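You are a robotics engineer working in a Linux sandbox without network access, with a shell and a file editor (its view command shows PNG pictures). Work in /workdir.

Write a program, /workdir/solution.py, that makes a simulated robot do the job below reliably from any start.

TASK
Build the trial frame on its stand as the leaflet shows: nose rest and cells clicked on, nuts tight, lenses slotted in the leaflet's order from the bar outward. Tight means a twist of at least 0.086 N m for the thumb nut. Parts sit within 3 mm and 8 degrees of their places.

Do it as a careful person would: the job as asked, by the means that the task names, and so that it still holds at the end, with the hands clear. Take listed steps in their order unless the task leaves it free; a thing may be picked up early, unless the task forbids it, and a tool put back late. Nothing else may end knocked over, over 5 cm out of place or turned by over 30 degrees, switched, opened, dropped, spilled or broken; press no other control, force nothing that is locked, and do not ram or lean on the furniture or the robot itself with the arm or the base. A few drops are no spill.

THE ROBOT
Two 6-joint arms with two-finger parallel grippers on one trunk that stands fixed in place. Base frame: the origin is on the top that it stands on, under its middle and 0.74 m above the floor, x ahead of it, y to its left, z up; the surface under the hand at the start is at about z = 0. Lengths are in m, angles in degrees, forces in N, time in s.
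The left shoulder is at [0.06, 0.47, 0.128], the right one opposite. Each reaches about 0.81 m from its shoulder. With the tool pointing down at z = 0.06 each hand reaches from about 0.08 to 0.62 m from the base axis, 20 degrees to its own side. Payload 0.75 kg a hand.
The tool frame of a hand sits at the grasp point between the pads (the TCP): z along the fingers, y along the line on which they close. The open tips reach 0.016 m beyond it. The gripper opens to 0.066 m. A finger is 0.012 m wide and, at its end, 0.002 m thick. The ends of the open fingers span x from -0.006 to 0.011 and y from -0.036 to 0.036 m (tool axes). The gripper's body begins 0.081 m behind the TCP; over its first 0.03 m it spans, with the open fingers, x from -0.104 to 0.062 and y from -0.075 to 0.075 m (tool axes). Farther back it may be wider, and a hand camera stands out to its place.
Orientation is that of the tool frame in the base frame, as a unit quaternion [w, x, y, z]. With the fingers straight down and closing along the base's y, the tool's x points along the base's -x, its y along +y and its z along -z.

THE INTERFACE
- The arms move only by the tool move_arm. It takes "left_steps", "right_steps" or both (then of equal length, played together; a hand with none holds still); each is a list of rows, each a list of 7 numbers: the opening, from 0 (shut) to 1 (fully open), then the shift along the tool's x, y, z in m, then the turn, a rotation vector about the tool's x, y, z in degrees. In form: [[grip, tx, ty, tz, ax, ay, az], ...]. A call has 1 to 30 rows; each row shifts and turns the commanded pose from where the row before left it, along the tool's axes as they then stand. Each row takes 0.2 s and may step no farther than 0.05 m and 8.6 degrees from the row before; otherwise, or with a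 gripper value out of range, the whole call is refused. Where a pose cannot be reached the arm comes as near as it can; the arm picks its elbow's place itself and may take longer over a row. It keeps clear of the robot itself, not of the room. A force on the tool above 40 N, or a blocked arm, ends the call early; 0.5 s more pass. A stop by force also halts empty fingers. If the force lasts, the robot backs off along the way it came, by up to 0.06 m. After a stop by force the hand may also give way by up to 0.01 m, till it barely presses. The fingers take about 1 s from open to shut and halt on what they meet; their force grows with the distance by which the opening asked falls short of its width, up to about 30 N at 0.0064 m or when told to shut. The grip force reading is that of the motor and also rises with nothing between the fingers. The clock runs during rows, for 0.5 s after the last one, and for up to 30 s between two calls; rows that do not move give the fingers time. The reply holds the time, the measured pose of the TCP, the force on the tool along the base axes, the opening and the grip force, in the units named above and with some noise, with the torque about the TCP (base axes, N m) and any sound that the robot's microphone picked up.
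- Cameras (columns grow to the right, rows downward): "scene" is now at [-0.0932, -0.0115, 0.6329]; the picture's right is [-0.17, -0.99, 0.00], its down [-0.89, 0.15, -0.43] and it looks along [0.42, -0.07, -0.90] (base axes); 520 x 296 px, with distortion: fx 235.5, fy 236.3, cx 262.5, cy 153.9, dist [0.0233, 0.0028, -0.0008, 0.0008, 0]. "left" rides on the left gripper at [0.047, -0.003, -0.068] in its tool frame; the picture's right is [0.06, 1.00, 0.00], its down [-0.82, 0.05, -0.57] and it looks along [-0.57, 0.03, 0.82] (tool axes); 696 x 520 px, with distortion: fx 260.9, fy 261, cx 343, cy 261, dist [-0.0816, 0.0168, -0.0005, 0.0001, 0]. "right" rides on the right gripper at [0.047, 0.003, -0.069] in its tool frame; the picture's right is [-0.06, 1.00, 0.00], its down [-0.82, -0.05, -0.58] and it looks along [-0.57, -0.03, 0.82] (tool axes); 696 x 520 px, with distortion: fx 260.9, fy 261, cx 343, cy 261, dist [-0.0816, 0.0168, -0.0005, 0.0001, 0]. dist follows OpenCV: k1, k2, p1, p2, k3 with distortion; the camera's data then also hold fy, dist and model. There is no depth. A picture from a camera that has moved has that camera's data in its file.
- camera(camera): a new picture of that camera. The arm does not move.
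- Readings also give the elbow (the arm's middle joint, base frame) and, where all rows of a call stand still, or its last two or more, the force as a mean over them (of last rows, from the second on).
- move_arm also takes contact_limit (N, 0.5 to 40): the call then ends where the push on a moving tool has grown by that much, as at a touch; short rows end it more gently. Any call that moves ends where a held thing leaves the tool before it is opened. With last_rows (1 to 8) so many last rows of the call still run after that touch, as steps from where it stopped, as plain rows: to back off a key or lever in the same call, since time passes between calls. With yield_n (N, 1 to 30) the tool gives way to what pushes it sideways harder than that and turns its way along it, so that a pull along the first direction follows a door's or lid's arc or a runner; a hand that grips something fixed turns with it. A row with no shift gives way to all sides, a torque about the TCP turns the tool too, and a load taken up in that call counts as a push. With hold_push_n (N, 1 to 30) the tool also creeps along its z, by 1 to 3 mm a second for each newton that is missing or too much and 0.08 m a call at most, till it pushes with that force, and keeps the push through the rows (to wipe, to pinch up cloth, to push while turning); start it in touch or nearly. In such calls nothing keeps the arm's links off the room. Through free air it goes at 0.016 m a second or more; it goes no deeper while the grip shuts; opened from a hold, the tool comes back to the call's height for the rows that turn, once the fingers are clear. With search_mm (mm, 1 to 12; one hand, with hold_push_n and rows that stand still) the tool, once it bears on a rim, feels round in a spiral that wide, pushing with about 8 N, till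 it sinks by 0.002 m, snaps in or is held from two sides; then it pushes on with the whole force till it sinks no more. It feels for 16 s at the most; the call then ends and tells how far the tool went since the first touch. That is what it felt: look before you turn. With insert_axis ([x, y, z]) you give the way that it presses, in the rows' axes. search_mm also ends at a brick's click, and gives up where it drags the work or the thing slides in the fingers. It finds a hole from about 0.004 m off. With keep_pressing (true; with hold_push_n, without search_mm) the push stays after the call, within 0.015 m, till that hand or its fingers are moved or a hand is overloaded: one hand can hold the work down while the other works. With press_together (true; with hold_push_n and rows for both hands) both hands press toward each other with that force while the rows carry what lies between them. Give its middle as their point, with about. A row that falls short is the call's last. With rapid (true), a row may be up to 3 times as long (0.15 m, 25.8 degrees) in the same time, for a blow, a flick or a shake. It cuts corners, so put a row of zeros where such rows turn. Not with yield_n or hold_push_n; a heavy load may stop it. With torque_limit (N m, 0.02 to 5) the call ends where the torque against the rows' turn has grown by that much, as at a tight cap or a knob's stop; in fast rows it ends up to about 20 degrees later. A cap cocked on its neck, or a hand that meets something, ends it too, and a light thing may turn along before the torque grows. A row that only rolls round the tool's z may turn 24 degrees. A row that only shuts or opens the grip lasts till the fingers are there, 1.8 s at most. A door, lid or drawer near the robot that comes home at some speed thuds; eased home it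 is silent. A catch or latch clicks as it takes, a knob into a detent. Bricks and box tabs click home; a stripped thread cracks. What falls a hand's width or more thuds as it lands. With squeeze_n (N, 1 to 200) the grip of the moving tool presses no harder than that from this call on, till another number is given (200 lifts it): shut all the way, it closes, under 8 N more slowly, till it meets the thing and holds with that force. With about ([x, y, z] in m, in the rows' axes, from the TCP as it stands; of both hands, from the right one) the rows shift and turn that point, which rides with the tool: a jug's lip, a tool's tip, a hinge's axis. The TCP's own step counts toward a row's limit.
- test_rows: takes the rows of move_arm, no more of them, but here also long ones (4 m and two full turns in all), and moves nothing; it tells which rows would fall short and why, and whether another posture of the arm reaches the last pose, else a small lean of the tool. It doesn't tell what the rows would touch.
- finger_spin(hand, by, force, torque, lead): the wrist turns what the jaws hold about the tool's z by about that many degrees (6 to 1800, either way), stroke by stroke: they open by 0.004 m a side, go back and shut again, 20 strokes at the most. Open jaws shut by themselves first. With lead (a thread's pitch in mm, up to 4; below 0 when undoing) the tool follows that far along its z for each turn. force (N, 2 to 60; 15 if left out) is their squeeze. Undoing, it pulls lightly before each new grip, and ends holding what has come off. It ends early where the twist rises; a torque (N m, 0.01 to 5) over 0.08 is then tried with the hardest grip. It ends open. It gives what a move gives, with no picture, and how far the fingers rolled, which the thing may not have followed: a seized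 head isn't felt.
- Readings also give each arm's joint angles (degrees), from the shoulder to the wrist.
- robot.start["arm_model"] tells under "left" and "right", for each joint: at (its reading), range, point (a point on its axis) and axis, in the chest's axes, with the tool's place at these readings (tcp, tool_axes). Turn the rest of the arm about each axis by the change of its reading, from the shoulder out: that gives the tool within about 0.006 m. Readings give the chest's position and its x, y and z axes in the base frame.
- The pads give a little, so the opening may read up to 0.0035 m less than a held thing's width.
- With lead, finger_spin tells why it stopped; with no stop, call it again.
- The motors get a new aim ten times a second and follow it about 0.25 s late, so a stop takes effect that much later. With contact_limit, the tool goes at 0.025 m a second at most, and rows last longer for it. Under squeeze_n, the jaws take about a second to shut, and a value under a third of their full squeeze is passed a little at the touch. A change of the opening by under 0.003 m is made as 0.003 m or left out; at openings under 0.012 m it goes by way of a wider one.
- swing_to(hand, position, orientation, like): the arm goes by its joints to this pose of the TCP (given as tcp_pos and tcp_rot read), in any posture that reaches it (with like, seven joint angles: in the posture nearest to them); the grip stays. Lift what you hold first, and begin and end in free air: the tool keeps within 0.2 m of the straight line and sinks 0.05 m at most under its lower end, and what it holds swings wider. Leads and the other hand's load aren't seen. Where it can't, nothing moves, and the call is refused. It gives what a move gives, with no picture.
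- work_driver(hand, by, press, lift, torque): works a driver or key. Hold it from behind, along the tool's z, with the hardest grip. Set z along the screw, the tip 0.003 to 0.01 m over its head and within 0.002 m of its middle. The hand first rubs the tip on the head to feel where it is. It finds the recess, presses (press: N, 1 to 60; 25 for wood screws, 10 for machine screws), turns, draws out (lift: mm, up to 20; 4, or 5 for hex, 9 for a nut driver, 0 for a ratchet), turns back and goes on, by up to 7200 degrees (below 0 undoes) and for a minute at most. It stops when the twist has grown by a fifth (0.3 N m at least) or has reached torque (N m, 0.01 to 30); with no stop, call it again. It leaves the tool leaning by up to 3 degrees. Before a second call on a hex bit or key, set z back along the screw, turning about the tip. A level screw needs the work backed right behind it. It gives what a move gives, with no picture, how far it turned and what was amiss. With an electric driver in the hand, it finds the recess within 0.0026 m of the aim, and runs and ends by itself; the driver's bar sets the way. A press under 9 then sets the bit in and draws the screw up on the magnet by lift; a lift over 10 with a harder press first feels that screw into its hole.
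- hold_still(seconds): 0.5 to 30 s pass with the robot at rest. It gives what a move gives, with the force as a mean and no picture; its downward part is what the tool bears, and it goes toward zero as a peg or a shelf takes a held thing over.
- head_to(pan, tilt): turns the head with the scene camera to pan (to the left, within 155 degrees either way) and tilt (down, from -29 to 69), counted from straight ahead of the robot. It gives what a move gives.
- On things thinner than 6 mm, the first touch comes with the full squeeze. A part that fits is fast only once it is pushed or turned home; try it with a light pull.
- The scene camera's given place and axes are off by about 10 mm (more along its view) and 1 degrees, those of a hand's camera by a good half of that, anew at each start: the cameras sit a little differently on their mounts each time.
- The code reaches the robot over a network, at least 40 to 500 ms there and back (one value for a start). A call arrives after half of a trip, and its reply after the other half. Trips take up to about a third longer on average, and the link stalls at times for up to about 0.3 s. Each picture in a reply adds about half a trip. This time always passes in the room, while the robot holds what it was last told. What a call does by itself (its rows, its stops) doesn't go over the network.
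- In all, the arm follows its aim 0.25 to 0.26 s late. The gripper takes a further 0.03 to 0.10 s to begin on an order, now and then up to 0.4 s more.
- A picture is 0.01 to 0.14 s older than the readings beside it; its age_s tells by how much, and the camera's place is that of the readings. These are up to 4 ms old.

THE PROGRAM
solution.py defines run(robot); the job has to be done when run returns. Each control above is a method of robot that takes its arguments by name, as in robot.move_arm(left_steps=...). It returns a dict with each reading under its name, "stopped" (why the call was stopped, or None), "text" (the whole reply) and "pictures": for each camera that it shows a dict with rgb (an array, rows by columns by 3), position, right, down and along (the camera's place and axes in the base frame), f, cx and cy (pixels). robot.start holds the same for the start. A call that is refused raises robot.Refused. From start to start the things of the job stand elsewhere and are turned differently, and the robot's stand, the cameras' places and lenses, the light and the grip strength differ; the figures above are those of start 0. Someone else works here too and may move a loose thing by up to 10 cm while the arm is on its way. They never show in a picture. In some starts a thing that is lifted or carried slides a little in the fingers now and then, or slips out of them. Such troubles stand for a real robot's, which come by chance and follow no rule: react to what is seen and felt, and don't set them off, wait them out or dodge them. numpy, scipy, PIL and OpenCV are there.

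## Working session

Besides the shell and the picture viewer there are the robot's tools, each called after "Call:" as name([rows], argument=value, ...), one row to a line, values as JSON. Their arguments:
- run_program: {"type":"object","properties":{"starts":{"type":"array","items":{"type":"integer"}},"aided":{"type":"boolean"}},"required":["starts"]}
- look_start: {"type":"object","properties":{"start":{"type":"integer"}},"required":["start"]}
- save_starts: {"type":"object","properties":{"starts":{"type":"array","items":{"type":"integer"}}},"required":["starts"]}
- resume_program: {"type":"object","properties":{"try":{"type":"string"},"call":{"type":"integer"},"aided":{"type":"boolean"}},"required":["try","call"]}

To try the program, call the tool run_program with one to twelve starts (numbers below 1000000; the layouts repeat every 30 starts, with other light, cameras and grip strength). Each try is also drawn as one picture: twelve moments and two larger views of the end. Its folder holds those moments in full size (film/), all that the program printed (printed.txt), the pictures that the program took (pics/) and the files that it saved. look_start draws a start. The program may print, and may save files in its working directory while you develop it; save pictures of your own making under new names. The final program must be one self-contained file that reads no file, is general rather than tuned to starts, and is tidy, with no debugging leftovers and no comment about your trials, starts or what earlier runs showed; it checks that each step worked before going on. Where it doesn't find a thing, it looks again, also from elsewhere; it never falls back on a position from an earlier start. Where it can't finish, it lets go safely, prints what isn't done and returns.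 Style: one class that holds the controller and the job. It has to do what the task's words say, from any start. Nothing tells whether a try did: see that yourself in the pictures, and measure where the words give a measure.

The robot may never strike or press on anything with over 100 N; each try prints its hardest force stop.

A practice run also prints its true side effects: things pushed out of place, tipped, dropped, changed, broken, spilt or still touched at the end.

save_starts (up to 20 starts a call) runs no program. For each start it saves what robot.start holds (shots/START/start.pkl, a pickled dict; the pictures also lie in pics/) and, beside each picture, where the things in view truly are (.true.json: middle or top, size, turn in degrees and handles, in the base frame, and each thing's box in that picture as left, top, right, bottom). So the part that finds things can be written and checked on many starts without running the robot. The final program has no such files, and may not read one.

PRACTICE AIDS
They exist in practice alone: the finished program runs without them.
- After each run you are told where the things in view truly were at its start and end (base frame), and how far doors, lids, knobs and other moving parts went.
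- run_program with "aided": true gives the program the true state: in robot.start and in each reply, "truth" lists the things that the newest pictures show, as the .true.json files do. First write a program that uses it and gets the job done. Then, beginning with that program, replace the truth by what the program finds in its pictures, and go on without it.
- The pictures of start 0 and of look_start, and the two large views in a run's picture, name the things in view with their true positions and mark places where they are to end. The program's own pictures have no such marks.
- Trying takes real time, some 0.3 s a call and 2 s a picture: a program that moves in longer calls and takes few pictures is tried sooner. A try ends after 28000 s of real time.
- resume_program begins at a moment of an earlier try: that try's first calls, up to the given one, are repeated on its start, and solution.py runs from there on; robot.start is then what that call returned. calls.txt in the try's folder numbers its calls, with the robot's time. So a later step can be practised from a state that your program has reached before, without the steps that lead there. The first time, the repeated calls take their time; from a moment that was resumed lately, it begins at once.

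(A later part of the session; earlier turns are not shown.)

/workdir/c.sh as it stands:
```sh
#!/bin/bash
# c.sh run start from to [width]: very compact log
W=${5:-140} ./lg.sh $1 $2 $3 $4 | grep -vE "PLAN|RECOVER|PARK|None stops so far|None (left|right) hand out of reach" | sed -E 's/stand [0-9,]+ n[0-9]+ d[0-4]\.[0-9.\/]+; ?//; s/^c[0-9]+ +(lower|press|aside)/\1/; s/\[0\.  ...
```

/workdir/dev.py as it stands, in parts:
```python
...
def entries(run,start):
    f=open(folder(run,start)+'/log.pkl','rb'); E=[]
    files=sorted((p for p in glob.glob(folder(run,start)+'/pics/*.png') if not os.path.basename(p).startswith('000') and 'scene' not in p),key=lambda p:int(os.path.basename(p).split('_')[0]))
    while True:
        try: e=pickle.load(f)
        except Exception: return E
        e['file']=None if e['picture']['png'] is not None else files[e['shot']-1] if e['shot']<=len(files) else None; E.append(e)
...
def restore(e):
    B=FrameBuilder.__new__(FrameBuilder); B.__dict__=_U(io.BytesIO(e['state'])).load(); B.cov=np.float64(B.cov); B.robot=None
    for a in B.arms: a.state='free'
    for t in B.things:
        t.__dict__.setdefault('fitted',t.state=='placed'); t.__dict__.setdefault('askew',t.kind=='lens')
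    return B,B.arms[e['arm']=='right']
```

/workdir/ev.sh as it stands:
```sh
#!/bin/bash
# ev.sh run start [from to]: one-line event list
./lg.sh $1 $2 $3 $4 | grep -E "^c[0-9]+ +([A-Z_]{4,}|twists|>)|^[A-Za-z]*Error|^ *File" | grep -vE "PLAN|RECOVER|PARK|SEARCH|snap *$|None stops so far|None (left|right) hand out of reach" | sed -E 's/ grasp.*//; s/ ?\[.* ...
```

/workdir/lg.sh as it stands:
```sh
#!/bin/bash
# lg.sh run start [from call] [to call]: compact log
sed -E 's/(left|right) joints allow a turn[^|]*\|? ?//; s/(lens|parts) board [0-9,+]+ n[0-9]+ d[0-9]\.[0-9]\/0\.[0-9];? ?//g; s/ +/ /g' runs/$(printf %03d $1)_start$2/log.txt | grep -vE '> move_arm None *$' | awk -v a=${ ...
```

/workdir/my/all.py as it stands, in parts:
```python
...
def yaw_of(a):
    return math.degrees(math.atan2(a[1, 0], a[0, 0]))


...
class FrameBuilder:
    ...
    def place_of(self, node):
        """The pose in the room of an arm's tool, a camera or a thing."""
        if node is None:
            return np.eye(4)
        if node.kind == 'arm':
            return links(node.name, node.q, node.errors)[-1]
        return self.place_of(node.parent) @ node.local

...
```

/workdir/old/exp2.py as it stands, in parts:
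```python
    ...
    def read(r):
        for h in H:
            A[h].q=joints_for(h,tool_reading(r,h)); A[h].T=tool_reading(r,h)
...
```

```bash
cd /workdir && for s in 89 63 64 87 69; do echo == $s; M=3000 ./ev.sh 30 $s; done
```

```text
== 89
c0 SURVEY; pk r bar;c36 ins r bar; ex nose; pk l nose;c77 ins l nose;c104 push nose; pk l Lcell;c137 ins l Lcell;c157 push Lcell; pk l Rcell;c187 ins l Rcell;c216 push Rcell; pk l Larm;c249 ins l Larm; pk l Rarm;c300 ins l Rarm; ex Lnut; pk l Lnut;c346 ins l Lnut; run Lnut; run Lnut;c431 > move_arm stopped in row 6 (Lhand): the held thing Lthe tool; the commanded pose is ;c431 !Larm was stopped: stopped in row 6 (Lhand): the held thing Lthe tool; the commanded ; tight Lnut; twists 69:10 12 10; ex Rnut; pk l Rnut;c540 ins l Rnut; run Rnut; run Rnut; tight Rnut; twists 33:11 11 17; pk r red;c683 ins r red; pk r black;c725 ins r black; pk r yellow;c760 ins r yellow; pk r blue;c802 ins r blue; pk r green;c835 ins r green; pk r white;c867 ins r white;c885 str Lcell;c919 str Lcell;c937 str Rcell;c953 str Rcell;c975 CHECK_FRAME; ex Larm; pk r Larm;c991 !Larm has moved; pk l Larm;c1006 ins l Larm;c1022 !Larm does not go in;c1023 ins l Larm; ex Larm; pk r Larm;c1073 ins r Larm;c1075 !bar is not as it was; ex bar; LOSE bar;c1083 SET_ASIDE right;c1083 SETBACK there is no room to put the Larm down;c1083 SET_ASIDE right;c1083 SETBACK there is no room to put the Larm down;c1083 SET_ASIDE right;c1083 SETBACK there is no room to put the Larm down;c1083 SET_ASIDE right;c1083 SETBACK there is no room to put the Larm down;c1083 SET_ASIDE right;c1083 SETBACK there is no room to put the Larm down;c1083 SET_ASIDE right;c1083 SETBACK there is no room to put the Larm down;c1083 SET_ASIDE right;c1083 SETBACK there is no room to put the Larm down;c1083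 SET_ASIDE right;c1083 SETBACK there is no room to put the Larm down;c1083 SET_ASIDE right;c1083 SETBACK there is no room to put the Larm down;c1083 SET_ASIDE right;c1083 SETBACK there is no room to put the Larm down;c1083 SET_ASIDE right;c1083 SETBACK there is no room to put the Larm down;c1083 SET_ASIDE right;c1083 SETBACK there is no room to put the Larm down;c1083 SET_ASIDE right;c1083 SETBACK there is no room to put the Larm down;c1083 SET_ASIDE right;c1083 SETBACK there is no room to put the Larm down;c1083 SET_ASIDE right;c1083 SETBACK there is no room to put the Larm down;c1083 SET_ASIDE right;c1083 SETBACK there is no room to put the Larm down;c1083 SET_ASIDE right;c1083 SETBACK there is no room to put the Larm down;c1083 SET_ASIDE right;c1083 SETBACK there is no room to put the Larm down;c1083 SET_ASIDE right;c1083 SETBACK there is no room to put the Larm down;c1083 SET_ASIDE right;c1083 SETBACK there is no room to put the Larm down;c1083 SET_ASIDE right;c1083 SETBACK there is no room to put the Larm down;c1083 SET_ASIDE right;c1083 SETBACK there is no room to put the Larm down;c1083 SET_ASIDE right;c1083 SETBACK there is no room to put the Larm down;c1083 SET_ASIDE right;c1083 SETBACK there is no room to put the Larm down;c1083 SET_ASIDE right;c1083 SETBACK there is no room to put the Larm down;c1083 SET_ASIDE right;c1083 SETBACK there is no room to put the Larm down;c1083 SET_ASIDE right;c1083 SETBACK there is no

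== 63
c0 SURVEY; pk r bar;c36 ins r bar; ex nose; pk l nose;c77 ho nose;c101 ins r nose;c129 push nose;c143 push nose; ex Lcell; pk l Lcell;c189 ho Lcell;c206 ins r Lcell;c227 push Lcell; ex Rcell; pk l Rcell;c267 ho Rcell;c296 ins r Rcell;c324 push Rcell; pk l Larm;c365 ins l Larm;c383 !Larm does not go in;c385 lay l Larm; pk r Larm;c419 ins r Larm; pk l Rarm;c461 ins l Rarm; pk l Lnut;c502 ins l Lnut; run Lnut; run Lnut;c579 !bar is not as it was; ex bar; run Lnut; tight Lnut; twists 78:11 15 12; ex Rnut; pk l Rnut;c740 !Rnut does not show; ex Rnut; LOSE Rnut; FIND Rnut; ex Rnut; pk l Rnut;c762 > move_arm stopped in row 10 (Lhand): the force on the tool passed its limit at 57 N ;c762 !Larm was stopped: stopped in row 10 (Lhand): the force on the tool passed its limit ; pk l Rnut;c767 > move_arm stopped in row 10 (Lhand): the force on the tool passed its limit at 58 N ;c767 !Larm was stopped: stopped in row 10 (Lhand): the force on the tool passed its limit ; pk l Rnut;c783 ins l Rnut; run Rnut; run Rnut; tight Rnut; twists 65:9 11 15; pk r red;c963 ins r red; pk r black;c1014 ins r black; pk r yellow;c1053 ins r yellow; pk r blue;c1091 ins r blue; pk r green;c1145 ins r green; pk r white;c1184 ins r white;c1204 str Lcell;c1220 str Lcell;c1250 str Rcell;c1269 str Rcell;c1293 CHECK_FRAME;

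== 64
c0 SURVEY; pk r bar;c35 ins r bar; ex nose; pk l nose;c77 ho nose;c94 ins r nose;c123 push nose; ex Lcell; pk l Lcell;c170 ho Lcell;c187 ins r Lcell; ex Rcell; pk l Rcell;c233 ho Rcell;c251 ins r Rcell; pk l Larm;c293 ins l Larm; pk l Rarm;c328 ins l Rarm; ex Lnut; pk l Lnut;c368 ins l Lnut; run Lnut; run Lnut; tight Lnut; twists 30:13 9 15; ex Rnut; pk l Rnut;c522 ins l Rnut; run Rnut; run Rnut; tight Rnut; twists 30:11 14 14; pk r red;c661 ins r red; pk r black;c704 ins r black; pk r yellow;c751 ins r yellow; pk r blue;c802 ins r blue; pk r green;c843 ins r green; pk r white;c876 ins r white;c895 str Lcell;c914 str Lcell;c930 str Rcell;c958 str Rcell;c974 CHECK_FRAME; ex Rnut; ex yellow;c992 str Lcell;c992 SETBACK no hand gets at the Lcell;c993 str Lcell;c993 SETBACK no hand gets at the Lcell;c994 str Lcell;c994 SETBACK no hand gets at the Lcell;c994 str Lcell;c994 SETBACK no hand gets at the Lcell;c994 CHECK_FRAME; ex Rnut;c1006 CHECK_FRAME; ex Rnut; ex yellow;

== 87
c0 SURVEY; pk r bar;c34 ins r bar; pk l nose;c79 ins l nose; ex Lcell; pk l Lcell;c139 ho Lcell;c168 ins r Lcell;c195 push Lcell; ex Rcell; pk l Rcell;c246 ho Rcell;c263 ins r Rcell;c293 push Rcell;c297 !bar is not as it was; ex bar;c305 push Rcell; pk l Larm;c338 ins l Larm; pk l Rarm;c391 ins l Rarm; ex Lnut; pk l Lnut;c445 ins l Lnut; run Lnut; run Lnut; tight Lnut; twists 33:10 13 17; ex Rnut; pk l Rnut;c630 ins l Rnut; run Rnut; ex Rnut; run Rnut; tight Rnut; twists 26:12 10 14; pk r red;c787 ins r red; pk r black;c823 ins r black; pk r yellow;c865 ins r yellow; pk r blue;c918 ins r blue; pk r green;c966 ho green;c985 ho green;c1015 ins r green; pk r white;c1056 ins r white;c1073 str Lcell;c1092 str Lcell;c1108 str Rcell;c1124 str Rcell;c1140 CHECK_FRAME;

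== 69
c0 SURVEY; pk r bar;c35 ins r bar; ex nose; pk l nose;c88 ho nose;c106 ins r nose;c119 > move_arm stopped in row 1 (Rhand): the held thing Lthe tool; the commanded pose is ;c119 !Rarm was stopped: stopped in row 1 (Rhand): the held thing Lthe tool; the commanded ; LOSE nose; FIND nose; ex nose; pk l nose;c154 !nose does not show;c155 REVIEW_LOAD left;c157 ho nose;c159 !nose does not show;c159 REVIEW_LOAD left;c161 ho nose;c163 !nose does not show;c163 REVIEW_LOAD left;c165 ho nose;c167 !nose does not show;c167 REVIEW_LOAD left;c167 SET_ASIDE left; LOSE nose; FIND nose; ex nose; pk l nose;c223 ho nose;c246 ins r nose;c249 SKIPPED nose the bar is not as it was;c250 SET_ASIDE right; LOSE nose; ex bar; pk l bar;c289 ins l bar; ex Lcell; pk l Lcell;c328 ho Lcell;c345 ins r Lcell; ex Rcell; pk l Rcell;c391 ho Rcell;c409 ins r Rcell; pk l Larm;c446 ins l Larm; pk l Rarm;c497 ins l Rarm; ex Rarm; ex Lnut; pk l Lnut;c552 ins l Lnut;c555 !bar is not as it was; ex bar;c562 ins l Lnut; run Lnut;c584 !bar is not as it was; ex bar; run Lnut; run Lnut; tight Lnut; twists 40:11 15 12; ex Rnut; pk l Rnut;c731 ins l Rnut; run Rnut; run Rnut; tight Rnut; twists 28:13 12 13; pk r red;c883 ins r red;c913 !red does not go in;c914 ins r red;c929 !red does not go in;c930 ins r red; pk r black;c963 ins r black; pk r yellow;c998 ins r yellow; pk r blue;c1033 ins r blue; pk r green;c1065 ins r green; pk r white;c1103 ins r white;c1130 str Lcell;c1152 str Lcell;c1182 str Rcell;c1204 str Rcell;c1220 CHECK_FRAME; FIND nose; ex nose; pk l nose;c1259 lay l nose; pk l nose;c1286 ins l nose;c1307 push nose;c1330 CHECK_FRAME;
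```

```bash
cd /workdir && ./c.sh 30 89 405 470 200 | cut -c1-330; ./c.sh 30 89 975 1000 200 | cut -c1-200;  K=arm,bar,nut python tr.py 30 89 50 200 | head -50 | cut -c1-200
```

```text
c405 #81 L bar 35,39 n151 d0.6/0.4; left nut 50,50 n76 d0.6/1.2
c407 #82 L bar 34,32 n150 d0.3/0.2; left nut 52,55 n79 d0.1/0.5
aside [0.2]; lower 0.00 -3.80 [ 2.9 -5.8 1.6] [ 0.2 -0.4]; c431 > move_arm stopped in row 6 (left hand): the held thing left the tool; the commanded pose is now the measured one stopped in row 6 (left hand): the held thing left the tool; the commanded pose is
c431 SETBACK the left arm was stopped: stopped in row 6 (left hand): the held thing left the tool; the commanded pose is now the measured one
c432 TIGHTEN left nut
c435 #83 L !bar 27,32 n157; left nut 46,51 n77 d4.0/2.3
c437 #84 L bar 40,34 n170 d1.2/0.6; left nut 48,52 n79 d1.1/0.6
aside [0.6]; lower 0.00 0.14 [ 4.9 -8.7 1.1] [-0.6 -0.2]; 
c975 CHECK_FRAME
c977 #157 R stand 53,55 n406 d0.4/0.1
c979 #158 R 
c982 #159 L 
c982 final bar True 0.54 816 [-0.1 0.4 0.8] 0.10 0.02
c982 final nose rest True 0.66 436 [-0.2 -0.1 -0.4] 0.40 -0.14
c982 final left cell True 0.49 735 [-0.1 -0.3 -0.3] 0.49 -0.27
c982 final right cell True 0.51 618 [-0.2 -0.2 -0.5] 0.47 -0.06
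c982 final left side arm False 0.32 420 [ 5.5 -1.4 0.2] 43.63 42.37
c982 final right side arm True 0.61 472 [ 0.3 -0.2 0.1] 1.28 -1.25
c982 final left nut True 0.63 166 [-0.4 -0.3 0.5] 1.41 1.41
c982 final right nut True 0.58 163 [ 0.1 -0.4 0.5] 1.52 -1.16
c982 final red lens True 0.52 175 [-0.9 -0.3 0.5] 0.41 -3.10
c982 final black lens True 0.38 148 [ 0.4 -0.5 0.7] 0.62 -6.48
c982 final yellow lens True 0.59 219 [-0.5 -0.6 0.7] 0.37 -1.02
c982 final blue lens True 0.53 205 [-0.8 -0.5 0.8] 0.39 -4.58
c982 final green lens True 0.48 299 [-0.7 0.3 0.5] 0.45 -5.13
c982 final white lens True 0.46 265 [-1.1 -0.5 0.6] 0.65 -4.73
c982 EXAMINE left side arm
c985 #160 R 
c987 #161 R !stand 46,10+1 n193; 
c989 #162 R stand 61,61 n342 d0.5/0.1
c989 PICK right left side arm grasp[ 0. 55. 5.5]z[ 0. -0. -1.]y[1. 0.] 32.80
c991 #163 R left side arm 56,66 n252 d6.2/12.3
c991 SETBACK the left side arm has moved
c992 PICK left left side arm grasp[ 0. 55. 5.5]z[ 0. 0.3 -1. ]y[1. 0.] 32.80
c995 #164 L left side arm 48,57 n323 d5.0/11.5
c997 #165 L left side arm 62,72 n259 d1.3/4.8
#51 c234 [check_fit] bar(0,-31,76 y0 t4)
#56 c254 [insert] armL(-72,32,96 y0 t3)
#57 c260 [insert] armL(-71,31,75 y0 t1)
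#58 c267 [insert] armL(-70,33,80 y-1 t0)
#59 c284 [check_fit] bar(-1,-30,76 y0 t2) armL(-70,34,67 y0 t0)
#64 c305 [insert] armR(71,34,93 y0 t0)
#65 c311 [insert] armR(69,33,78 y0 t0)
#66 c320 [check_fit] bar(-1,-30,76 y0 t0) armR(70,33,67 y0 t0)
#75 c356 [insert] nutL(-73,-27,99 y79 t2)
#76 c363 [insert] nutL(-70,-30,96 y80 t2)
#77 c372 [check_fit] nutL(-70,-30,90 y80 t0)
#80 c403 [check_fit] nutL(-69,-30,88 y86 t0)
#83 c435 [surround] STAND(254,-21,175.0) bar(1,-31,76 y0 t0) armL(-58,31,66 y-10 t2) nutL(-70,-31,86 y-116 t0)
#85 c520 [check_fit] bar(-1,-30,76 y0 t0) armL(-55,32,67 y-15 t0) nutL(-71,-30,86 y75 t0)
#94 c551 [insert] nutR(68,-30,96 y-22 t0)
#95 c559 [check_fit] nutR(69,-30,90 y-22 t0)
#98 c590 [check_fit] nutR(69,-31,88 y-8 t0)
#101 c620 [check_fit] nutR(70,-31,86 y61 t0)
#104 c669 [check_fit] nutR(69,-31,86 y-30 t0)
#119 c745 [check_fit] STAND(253,-24,176.0) armR(70,35,67 y0 t0) nutR(70,-29,86 y-30 t0)
#127 c786 [check_fit] STAND(252,-27,176.0)
#134 c821 [check_fit] armL(-53,33,67 y-14 t0) nutL(-69,-29,86 y75 t0)
#141 c852 [check_fit] STAND(251,-31,175.0) bar(1,-30,76 y0 t0)
#155 c955 [straighten] armL(-55,32,67 y-14 t0)
#166 c1006 [pick] bar(1,-30,97 y0 t0) armL(-55,32,89 y-14 t0) armR(70,35,88 y0 t0)
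#168 c1010 [insert] bar(-2,-13,100 y14 t1) armL(-70,33,92 y0 t0) armR(50,66,91 y14 t1)
#169 c1016 [insert] bar(-2,-12,83 y15 t1) armL(-70,34,75 y1 t0) armR(49,68,74 y15 t1) nutL(-70,-30,94 y90 t0) nutR(66,5,93 y-15 t1)
#171 c1027 [insert] bar(-3,-13,102 y14 t3) armL(-71,33,91 y0 t3) armR(49,66,89 y14 t3)
#172 c1033 [insert] bar(-2,-12,90 y15 t2) armL(-71,34,80 y0 t2) armR(49,67,78 y14 t2) nutL(-70,-29,101 y90 t2) nutR(66,6,99 y-15 t2)
#174 c1051 [check_fit] bar(-2,-10,72 y15 t11) armL(-71,35,70 y1 t11) armR(47,68,48 y15 t11) nutL(-67,-27,95 y91 t11) nutR(66,9,70 y-15 t11)
#180 c1073 [pick] bar(-1,-9,92 y15 t11) armL(-71,36,91 y1 t11) armR(47,69,68 y15 t11) nutR(66,10,89 y-15 t11)
```

```bash
cd /workdir && ./c.sh 30 63 735 785 300 | cut -c1-330; python - <<'E'
exec(open('dev.py').read())
E=entries(30,63)
for e in E:
    if 'pick' in e['where'] and e['time']>900 and e['time']<1250: print(e['shot'],round(e['time']),[(t['centre'],t['tilt'],t['yaw']) for t in e['truth'] if 'nut' in t['name'] or 'leaflet' in t['name']])
B,_=restore(E[-1]); print(B.leaflet[:3,3],yaw_of(B.leaflet))
E
```

```text
c736 #123 L !lens board 31,31+7 n119; stand 67 n194 d0.5/0.1
c736 best right nut 1 0.74 [342.1 266.8 14.2] up [0. 0. 1.]
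c736 best right nut 24 0.75 [342.1 266.8 14.2] up [-0. -0. 1.]
c736 PICK left right nut grasp[0. 0. 8.5]z[ 0. -0. -1.]y[-1. 0.] [ 0. 0. 0. 0. 0. 60.] 39.60
c738 #124 L right nut 54,56 n45 d0.2/0.1
c740 #125 L !right nut 0,0 n67
c740 SETBACK the right nut does not show
c741 EXAMINE right nut
c743 #126 L !lens board 16 n19
c745 #127 L !lens board 52 n79
c747 #128 L !stand 45 n133
c747 best right nut 24 0.02 [349.8 298.3 15.8] up [-0. 1.]
c747 LOSE right nut
c747 FIND right nut
c747 SEARCH [right nut] [342. 266.6] 130
c749 #129 L stand 55,54 n203 d0.5/0.1
c751 #130 L 
c753 #131 L !lens board 45 n25
c753 best right nut 24 0.66 [264.3 315.8 14.4] up [0. 0. 1.]
c753 EXAMINE right nut
c755 #132 L !lens board 43,31+3 n71
c757 #133 L stand 77,77 n274 d0.7/0.1
c759 #134 L 
c759 best right nut 1 0.74 [264.2 315.8 14.3] up [ 0. -0. 1.]
c759 best right nut 17 0.75 [264.3 315.8 14.3] up [0. 0. 1.]
c759 PICK left right nut grasp[0. 0. 8.5]z[ 0. -0.3 -1. ]y[-1. 0.] [ 0. 0. 0. 0. 0. 90.] 23.60
c761 #135 L right nut 62,63 n41 d0.4/0.1
c762 > move_arm stopped in row 10 (left hand): the force on the tool passed its limit at 57 N (the readings are from after the stop); the commanded pose is now the measured one stopped in row 10 (left hand): the force on the tool passed its limit at 57 N (the readings are from after the stop); the c
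c762 SETBACK the left arm was stopped: stopped in row 10 (left hand): the force on the tool passed its limit at 57 N (the readings are from after the stop); the commanded pose is now the measured one
c763 PICK left right nut grasp[0. 0. 8.5]z[-0.3 0. -1. ]y[0. 1.] [ 0. 0. 0. 0. 0. 90.] 23.60
c766 #136 L right nut 59,63 n42 d0.2/0.2
c767 > move_arm stopped in row 10 (left hand): the force on the tool passed its limit at 58 N (the readings are from after the stop); the commanded pose is now the measured one stopped in row 10 (left hand): the force on the tool passed its limit at 58 N (the readings are from after the stop); the c
c767 SETBACK the left arm was stopped: stopped in row 10 (left hand): the force on the tool passed its limit at 58 N (the readings are from after the stop); the commanded pose is now the measured one
c768 PICK left right nut grasp[0. 0. 8.5]z[ 0. 0.3 -1. ]y[1. 0.] [ 0. 0. 0. 0. 0. 90.] 23.60
c771 #137 L right nut 60,62 n40 d0.2/0.1
c773 #138 L right nut 61,64 n70 d0.4/0.1
aside [0.8]; lower 0.21 0.39 [1.4 0.7 2.7] [-0.4 0.2]; c781 opening 14.60
c783 #139 L right nut 48,54 n49 d0.6/0.0
c783 INSERT left right nut [ 0. 0. 0. 0. 0. 30.] 29.60
124 1020 [([0.354, -0.058, 0.086], 0, -151.0), ([0.343, 0.265, 0.014], 0, -164.0)]
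125 1023 [([0.354, -0.058, 0.086], 0, -151.0), ([0.266, 0.314, 0.014], 0, -159.0)]
135 1070 [([0.354, -0.058, 0.086], 0, -151.0), ([0.266, 0.314, 0.014], 0, -159.0)]
136 1080 [([0.354, -0.058, 0.086], 0, -151.0), ([0.266, 0.314, 0.014], 0, -159.0)]
137 1090 [([0.354, -0.058, 0.086], 0, -151.0), ([0.266, 0.314, 0.014], 0, -159.0)]
138 1093 [([0.354, -0.058, 0.086], 0, -151.0), ([0.266, 0.314, 0.014], 0, -159.0)]
139 1102 [([0.354, -0.058, 0.086], 0, -151.0), ([0.266, 0.313, 0.04], 0, -159.0)]
[480.  35.   0.] -2.0
```

```bash
cd /workdir && python - <<'E'
exec(open('dev.py').read())
for s in (63,79,85,86,87,88,89,61,62,64,66,69):
  E=entries(30,s); last=None; T={}
  for e in E[::3]:
    for t in e['truth'] or []: T[t['name']]=t
    B,_=restore(e)
    if any(p.state=='unseen' for p in B.plates): continue
    o=[]
    for p,n in zip(B.plates[1:],('frame parts board','trial lens board')):
        if n in T: d=np.linalg.norm(B.place_of(p)[:2,3]-np.array(T[n]['centre'][:2])*1000); o.append(d>25)
    if o!=last and (any(o) or last and any(last)): print(s,e['shot'],[ (B.place_of(p)[:2,3].round(),round(yaw_of(B.place_of(p)))) for p in B.plates[1:]],[(T[n]['centre'],T[n]['yaw']) for n in ('frame parts board','trial lens board') if n in T])
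    last=o
E
P=1 T=0 BOX=0,0,696,520 Z=0.75 python v.py 30 63 124 132 135
```

```text
61 2 [(array([354., 191.]), -94), (array([ 307., -300.]), -113)] [([0.322, 0.203, 0.035], -90.0)]
61 5 [(array([319., 200.]), -90), (array([ 306., -292.]), -109)] [([0.322, 0.203, 0.035], -90.0)]
62 2 [(array([280., 247.]), -82), (array([ 320., -233.]), -92)] [([0.308, 0.248, 0.035], -86.0), ([0.317, -0.234, 0.012], -96.0)]
62 5 [(array([308., 247.]), -85), (array([ 326., -236.]), -95)] [([0.308, 0.248, 0.035], -86.0), ([0.317, -0.234, 0.012], -96.0)]
66 2 [(array([275., 164.]), -88), (array([ 318., -319.]), -101)] [([0.326, 0.155, 0.035], -94.0)]
66 5 [(array([313., 158.]), -92), (array([ 324., -327.]), -105)] [([0.326, 0.155, 0.035], -94.0)]
```

View /workdir/my/a.png

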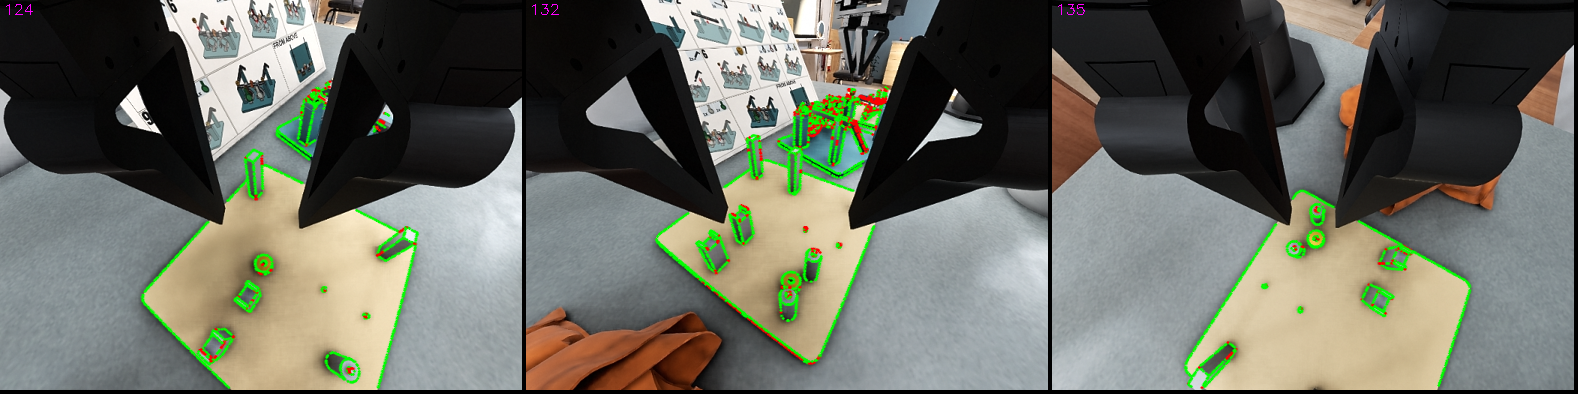

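```bash
cd /workdir && ./c.sh 30 69 106 170 200 | cut -c1-260;./c.sh 30 69 246 292 200 | cut -c1-260; K=bar,nose python tr.py 30 69 15 80 | head -30 | cut -c1-200
```

```text
c106 #28 R !stand 65 n42; nose rest 57,56 n172 d1.2/1.2
c106 INSERT right nose rest 30.70
c109 #29 R nose rest 53,54 n176 d0.6/0.5; bar 71 n274 d0.6/0.2
c111 #30 R nose rest 54,57 n172 d0.3/0.3; bar 67,63 n307 d0.4/0.1
c117 #31 R nose rest 53,54 n165 d0.1/0.1; bar 62,64 n348 d0.3/0.2
aside [1. 1.]; c119 > move_arm stopped in row 1 (right hand): the held thing left the tool; the commanded pose is now the measured one stopped in row 1 (right hand): the held thing left the tool; the commanded pose 
c119 SETBACK the right arm was stopped: stopped in row 1 (right hand): the held thing left the tool; the commanded pose is now the measured one
c119 LOSE nose rest
c120 FIND nose rest
c120 SEARCH [nose rest] [223.8 -12.3] 130
c123 #32 R 
c125 #33 R stand 67,67 n576 d0.2/0.1
c127 #34 R 
c127 best nose rest 24 0.67 [264.7 8.9 16.8] up [ 1. -0. -0.1]
c127 EXAMINE nose rest
c129 #35 R 
c132 #36 L 
c134 #37 L stand 71,70 n713 d0.5/0.1
c134 best nose rest 1 0.61 [264.9 8.8 16.6] up [ 1. -0. -0.1]
c134 best nose rest 24 0.61 [264.9 8.8 16.6] up [ 1. -0. -0.1]
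c134 PICK left nose rest grasp[ 6. 13. -34.]z[-0.7 0. 0.7]y[ 0. -1.] 27.30
c136 #38 L nose rest 61,62 n185 d0.6/0.5
c138 #39 L nose rest 34,39 n176 d0.6/0.1
aside [2.1]; aside [1.3]; lower -0.68 -2.30 [ 0. -0.3 0.9] [-0. -1.1]; c152 opening 13.30
c154 #40 L !nose rest 19,9+10 n90
c154 SETBACK the nose rest does not show
c155 REVIEW_LOAD left
c157 #41 L nose rest 49,48 n95 d0.7/0.6
c157 HAND_OVER nose rest grasp[ 0. 0. -1.5]z[ 0. 0. -1.]y[0. 1.] [235.6 -13.3 185.5 52.5 -52.7 78.6]
c159 #42 L !nose rest 24,31+10 n96
c159 SETBACK the nose rest does not show
c159 REVIEW_LOAD left
c161 #43 L nose rest 49,48 n96 d0.6/0.1
c161 HAND_OVER nose rest grasp[ 0. 0. -1.5]z[ 0. 0. -1.]y[0. 1.] [235.6 -13.3 185.5 52.6 -52.6 78.4]
c163 #44 L !nose rest 25,32+10 n96
c163 SETBACK the nose rest does not show
c163 REVIEW_LOAD left
c165 #45 L nose rest 48,48 n92 d0.5/0.3
c165 HAND_OVER nose rest grasp[ 0. 0. -1.5]z[ 0. 0. -1.]y[0. 1.] [235.6 -13.3 185.5 52.5 -52.5 78.5]
c167 #46 L !nose rest 21,25+10 n95
c167 SETBACK the nose rest does not show
c167 REVIEW_LOAD left
c167 SET_ASIDE left
lower 58.73 59.52 [-1.3 -1.1 2. ] [ 0.3 -0.4]; 
c246 #60 R !stand 42 n81; nose rest 52,51 n163 d0.4/0.7
c246 INSERT right nose rest 30.70
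c249 #61 R nose rest 54,55 n168 d0.4/0.7; bar 43,65 n345 d7.8/5.7
c249 SKIPPED nose rest the bar is not as it was
c250 SET_ASIDE right
lower 58.75 53.64 [8. 7.9 0.6] [1.2 0.2]; lower 55.75 53.75 [-4.2 -5.2 -0.2] [ 1.2 -0.2]; lower 52.75 52.89 [1.9 3. 3.2] [-0.8 -0.6]; lower 49.75 51.21 [ 3.6 4.1 -0.2] [0.4 0.2]; lower 46.75 46.58 [1.9 2.6 2.5] [0.5 0.6]; lower 43.75 44.88 [-1.9 -3.1 1.8] [0.5
c267 EXAMINE bar
c269 #62 R stand 70,69 n427 d0.4/0.0
c271 #63 R stand 71,71 n459 d0.2/0.1
c275 #64 L 
c275 PICK left bar grasp[ 0. 0. -4.]z[ 0. 0. -1.]y[0. 1.] 33.80
c277 #65 L bar 66,66 n485 d0.5/2.1
c279 #66 L bar 65,65 n391 d0.1/0.6
aside [0.4]; lower -0.78 -0.13 [-0.6 -0.7 2. ] [-0.7 0.3]; c287 opening 9.00
c289 #67 L bar 73 n364 d0.1/0.8
c289 INSERT left bar 23.80
c291 #68 L bar 74 n363 d0.0/0.2
#15 c46 [insert] bar(0,-30,88 y0 t1)
#17 c62 [check_fit] bar(0,-30,76 y0 t0)
#41 c157 [review_load] bar(-8,-30,80 y0 t6)
#67 c289 [pick] bar(-9,-30,104 y-1 t5)
#69 c293 [insert] bar(-1,-28,102 y1 t1)
#70 c299 [insert] bar(0,-30,86 y0 t1)
#71 c308 [check_fit] bar(1,-29,76 y0 t0)
```

```bash
cd /workdir && T=0 python v.py 30 69 31 38 39 40 41 42r 42 44r 46r
```

```text
(no output)
```

View /workdir/my/a.png

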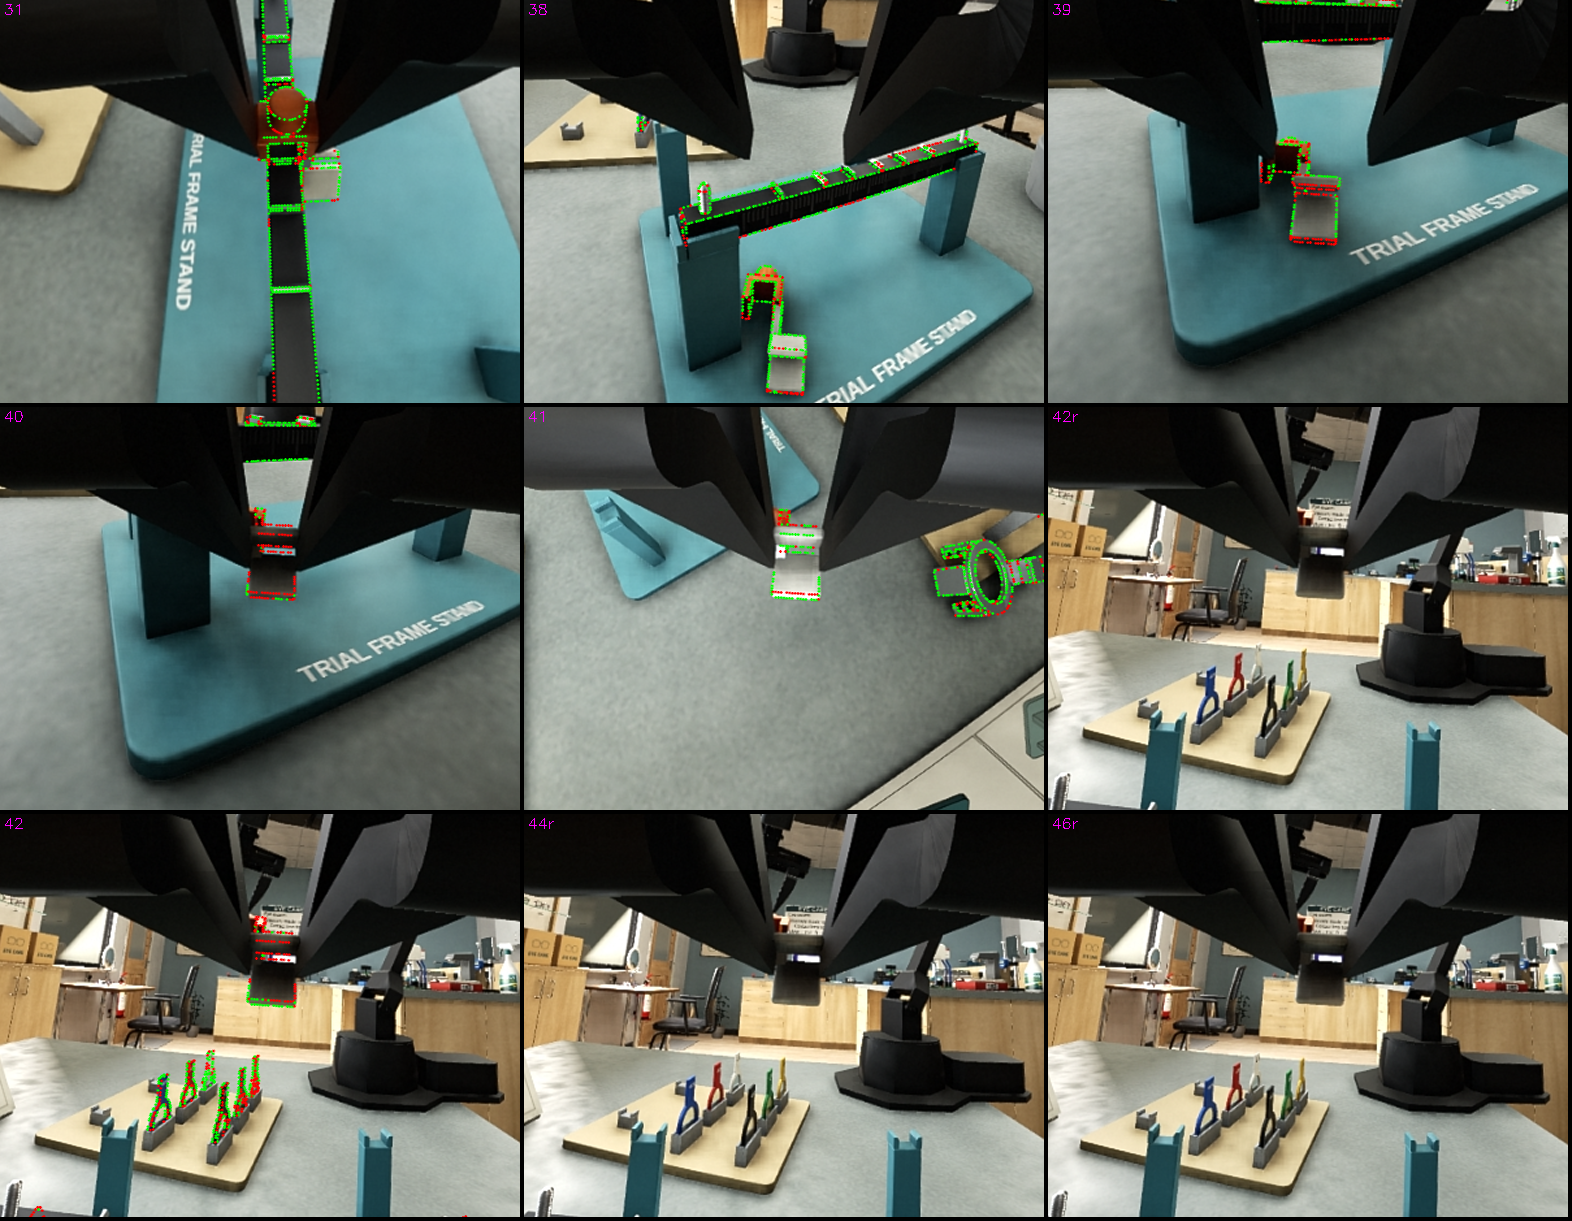

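```bash
cd /workdir && ./c.sh 30 64 974 1030 200 | grep -v "True 0.[4-9]" | cut -c1-200; K=yellow,nut,red,green python tr.py 30 64 130 200 | head -30 | cut -c1-200; for s in 85 86 61 62 66; do echo == $s; M=1500 ./ev.sh 30 $s; done
```

```text
c974 CHECK_FRAME
c976 #174 L 
c978 #175 L 
c980 #176 L 
c980 final right nut False 0.56 108 [ 1.3 -1.5 2.7] 2.12 -1.98
c980 final black lens True 0.39 273 [ 0.9 -1.3 1. ] 0.43 5.04
c980 final yellow lens False 0.46 319 [-1.8 -2.3 2.2] 3.44 9.73
c980 EXAMINE right nut
c982 #177 L 
c984 #178 L stand 65,65 n554 d0.5/0.1
c986 #179 L 
c986 EXAMINE yellow lens
c988 #180 L 
c990 #181 L 
c992 #182 L 
c992 STRAIGHTEN left cell [0,1]
c992 SETBACK no hand gets at the left cell
c993 STRAIGHTEN left cell [0,1]
c993 SETBACK no hand gets at the left cell
c994 STRAIGHTEN left cell [1,2]
c994 SETBACK no hand gets at the left cell
c994 STRAIGHTEN left cell [1,2]
c994 SETBACK no hand gets at the left cell
c994 CHECK_FRAME
c996 #183 L 
c998 #184 L 
c1000 #185 L 
c1000 final right nut False 0.62 110 [ 1. -1.4 2.8] 1.71 -0.65
c1000 EXAMINE right nut
c1002 #186 L 
c1004 #187 L 
c1006 #188 L stand 65,65 n566 d0.5/0.1
c1006 CHECK_FRAME
c1008 #189 L 
c1010 #190 L 
c1012 #191 L 
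c1012 final right nut False 0.61 108 [ 1.4 -1.1 2.3] 2.29 -1.73
c1012 final yellow lens False 0.46 316 [ 1.6 -1.6 1.4] 0.54 4.60
c1012 EXAMINE right nut
c1014 #192 L 
c1016 #193 L stand 66,66 n560 d0.3/0.0
c1018 #194 L 
c1018 EXAMINE yellow lens
c1020 #195 L 
c1022 #196 L 
c1024 #197 L 
c1026 END
#140 c755 [insert] yellow(-30,-56,79 y0 t3)
#141 c761 [insert] yellow(-33,-49,66 y0 t3)
#142 c768 [insert] yellow(-30,-48,63 y0 t3)
#143 c782 [check_fit] yellow(-31,-49,51 y-1 t8)
#151 c828 [check_fit] red(-35,-43,51 y-1 t8)
#156 c848 [insert] green(-34,-62,81 y0 t2)
#157 c854 [insert] green(-32,-56,61 y0 t2)
#158 c861 [check_fit] green(-30,-57,51 y-1 t5)
#165 c895 [check_fit] STAND(236,19,-157.0)
#168 c916 [straighten] red(-34,-42,51 y-1 t6) yellow(-31,-49,51 y-1 t5)
#174 c976 [check_frame] green(-31,-56,51 y-1 t7)
== 85
c0 SURVEY; pk r bar;c35 ins r bar; ex nose; pk l nose;c75 ho nose;c92 ins r nose; pk l Lcell;c137 ins l Lcell; ex Rcell; pk l Rcell;c183 ho Rcell;c200 ins r Rcell; pk l Larm;c237 ins l Larm; pk l Rarm;c273 ins l Rarm; ex Lnut; pk l Lnut;c319 ins l Lnut; run Lnut; run Lnut; tight Lnut; twists 31:10 13 14; ex Rnut; pk l Rnut;c469 ins l Rnut; run Rnut; run Rnut; tight Rnut; twists 27:11 12 14; pk r red;c608 ins r red; pk r black;c639 ins r black; pk r yellow;c678 ins r yellow; pk r blue;c710 ins r blue; pk r green;c740 ins r green; pk r white;c777 ins r white;c801 str Lcell;c817 str Lcell;c833 str Rcell;c849 str Rcell;c865 CHECK_FRAME;

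== 86
c0 SURVEY; pk r bar;c36 ins r bar; ex nose; pk l nose;c84 ho nose;c108 ins r nose; pk l Lcell;c139 !Lcell does not show; ex Lcell; pk l Lcell;c160 ho Lcell;c177 ins r Lcell; ex Rcell; pk l Rcell;c224 !fingers do not get down beside the Rcell; ex Rcell; pk l Rcell;c264 ho Rcell;c281 ins r Rcell; pk l Larm;c318 ins l Larm; pk l Rarm;c353 ins l Rarm; ex Lnut; pk l Lnut;c400 ins l Lnut; run Lnut; run Lnut; tight Lnut; twists 72:9 12 16; ex Rnut; pk l Rnut;c590 ins l Rnut; run Rnut; run Rnut; tight Rnut; twists 33:10 11 16; pk r red;c743 ins r red; pk r black;c782 ins r black; pk r yellow;c828 ins r yellow; pk r blue;c867 ins r blue; pk r green;c898 ins r green; pk r white;c942 ins r white;c959 str Lcell;c975 str Lcell;c997 str Rcell;c1013 str Rcell;c1029 CHECK_FRAME;

== 61
c0 SURVEY; pk r bar;c36 ins r bar; ex nose; pk l nose;c75 ho nose;c94 ins r nose; pk l Lcell;c136 ins l Lcell;c157 push Lcell; ex Rcell; pk l Rcell;c207 ho Rcell;c231 ins r Rcell; pk l Larm;c265 ins l Larm; pk l Rarm;c300 ins l Rarm; ex Lnut; pk l Lnut;c346 ins l Lnut;c362 > move_arm None heard: thud; ex Lnut; LOSE Lnut; FIND Lnut; ex Lnut; pk r Lnut;c394 !fingers do not get down beside the Lnut; ex Lnut; pk r Lnut;c421 ho Lnut;c442 ins l Lnut; run Lnut; run Lnut; tight Lnut; twists 32:8 14 15; ex Rnut; pk l Rnut;c607 !Rnut does not show; ex Rnut; pk l Rnut;c628 ho Rnut;c634 !Rnut does not show;c634 REVIEW_LOAD left;c637 ho Rnut;c638 > move_arm stopped in row 7 (Lhand): the held thing Lthe tool; the commanded pose is ;c638 !Larm was stopped: stopped in row 7 (Lhand): the held thing Lthe tool; the commanded ; LOSE Rnut; FIND Rnut; ex Rnut; pk r Rnut;c679 ins r Rnut; ex Rnut; run Rnut; run Rnut;c755 > move_arm stopped in row 6 (Rhand): the held thing Lthe tool; the commanded pose is ;c755 !Rarm was stopped: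 stopped in row 6 (Rhand): the held thing Lthe tool; the commanded ; run Rnut; tight Rnut; twists 53:14 12 14; pk r red;c868 ins r red; pk r black;c899 ins r black; pk r yellow;c931 ins r yellow; pk r blue;c965 ins r blue; pk r green;c996 ins r green; pk r white;c1035 ins r white;c1058 str Lcell;c1080 str Lcell;c1102 str Rcell;c1124 str Rcell;c1146 CHECK_FRAME;

== 62
c0 SURVEY; pk r bar;c36 ins r bar; ex nose; pk l nose;c84 ins l nose;c106 push nose; pk l Lcell;c141 ins l Lcell; pk l Rcell;c191 ins l Rcell; pk l Larm;c228 ins l Larm;c230 !bar is not as it was; ex bar;c236 ins l Larm; pk l Rarm;c274 ins l Rarm; ex Lnut; pk l Lnut;c320 ins l Lnut; run Lnut;c343 !bar is not as it was; ex bar; run Lnut; run Lnut; tight Lnut; twists 28:9 12 17; ex Rnut; pk l Rnut;c477 ins l Rnut; run Rnut; run Rnut; tight Rnut; twists 72:0 3 2; tight Rnut; twists 72:8 15 13; pk r red;c779 ins r red; pk r black;c825 ins r black; pk r yellow;c864 ins r yellow; pk r blue;c910 ins r blue; pk r green;c955 ins r green; pk r white;c985 ins r white;c1010 str Lcell;c1028 str Lcell;c1044 str Rcell;c1061 str Rcell;c1077 CHECK_FRAME;

== 66
c0 SURVEY; pk r bar;c35 ins r bar; ex nose; pk l nose;c89 ho nose;c107 ins r nose; pk l Lcell;c149 ins l Lcell; ex Rcell; pk l Rcell;c193 ho Rcell;c216 ins r Rcell; pk l Larm;c253 ins l Larm;c256 !bar is not as it was; ex bar;c265 ins l Larm; ex Larm; ex Rarm; pk l Rarm;c320 ins l Rarm; ex Lnut; pk l Lnut;c362 ho Lnut;c380 ins r Lnut; run Lnut; run Lnut;c431 !bar is not as it was; ex bar; run Lnut; tight Lnut; twists 44:12 11 16; ex Rnut; pk l Rnut;c554 ins l Rnut; run Rnut; run Rnut; tight Rnut; twists 28:12 12 16; pk r red;c704 ins r red; pk r black;c746 ins r black; pk r yellow;c780 ins r yellow; pk r blue;c825 ins r blue; pk r green;c858 ins r green; pk r white;c902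 ins r white;c939 str Lcell;c955 str Lcell;c971 str Rcell;c999 str Rcell;c1027 CHECK_FRAME;
```

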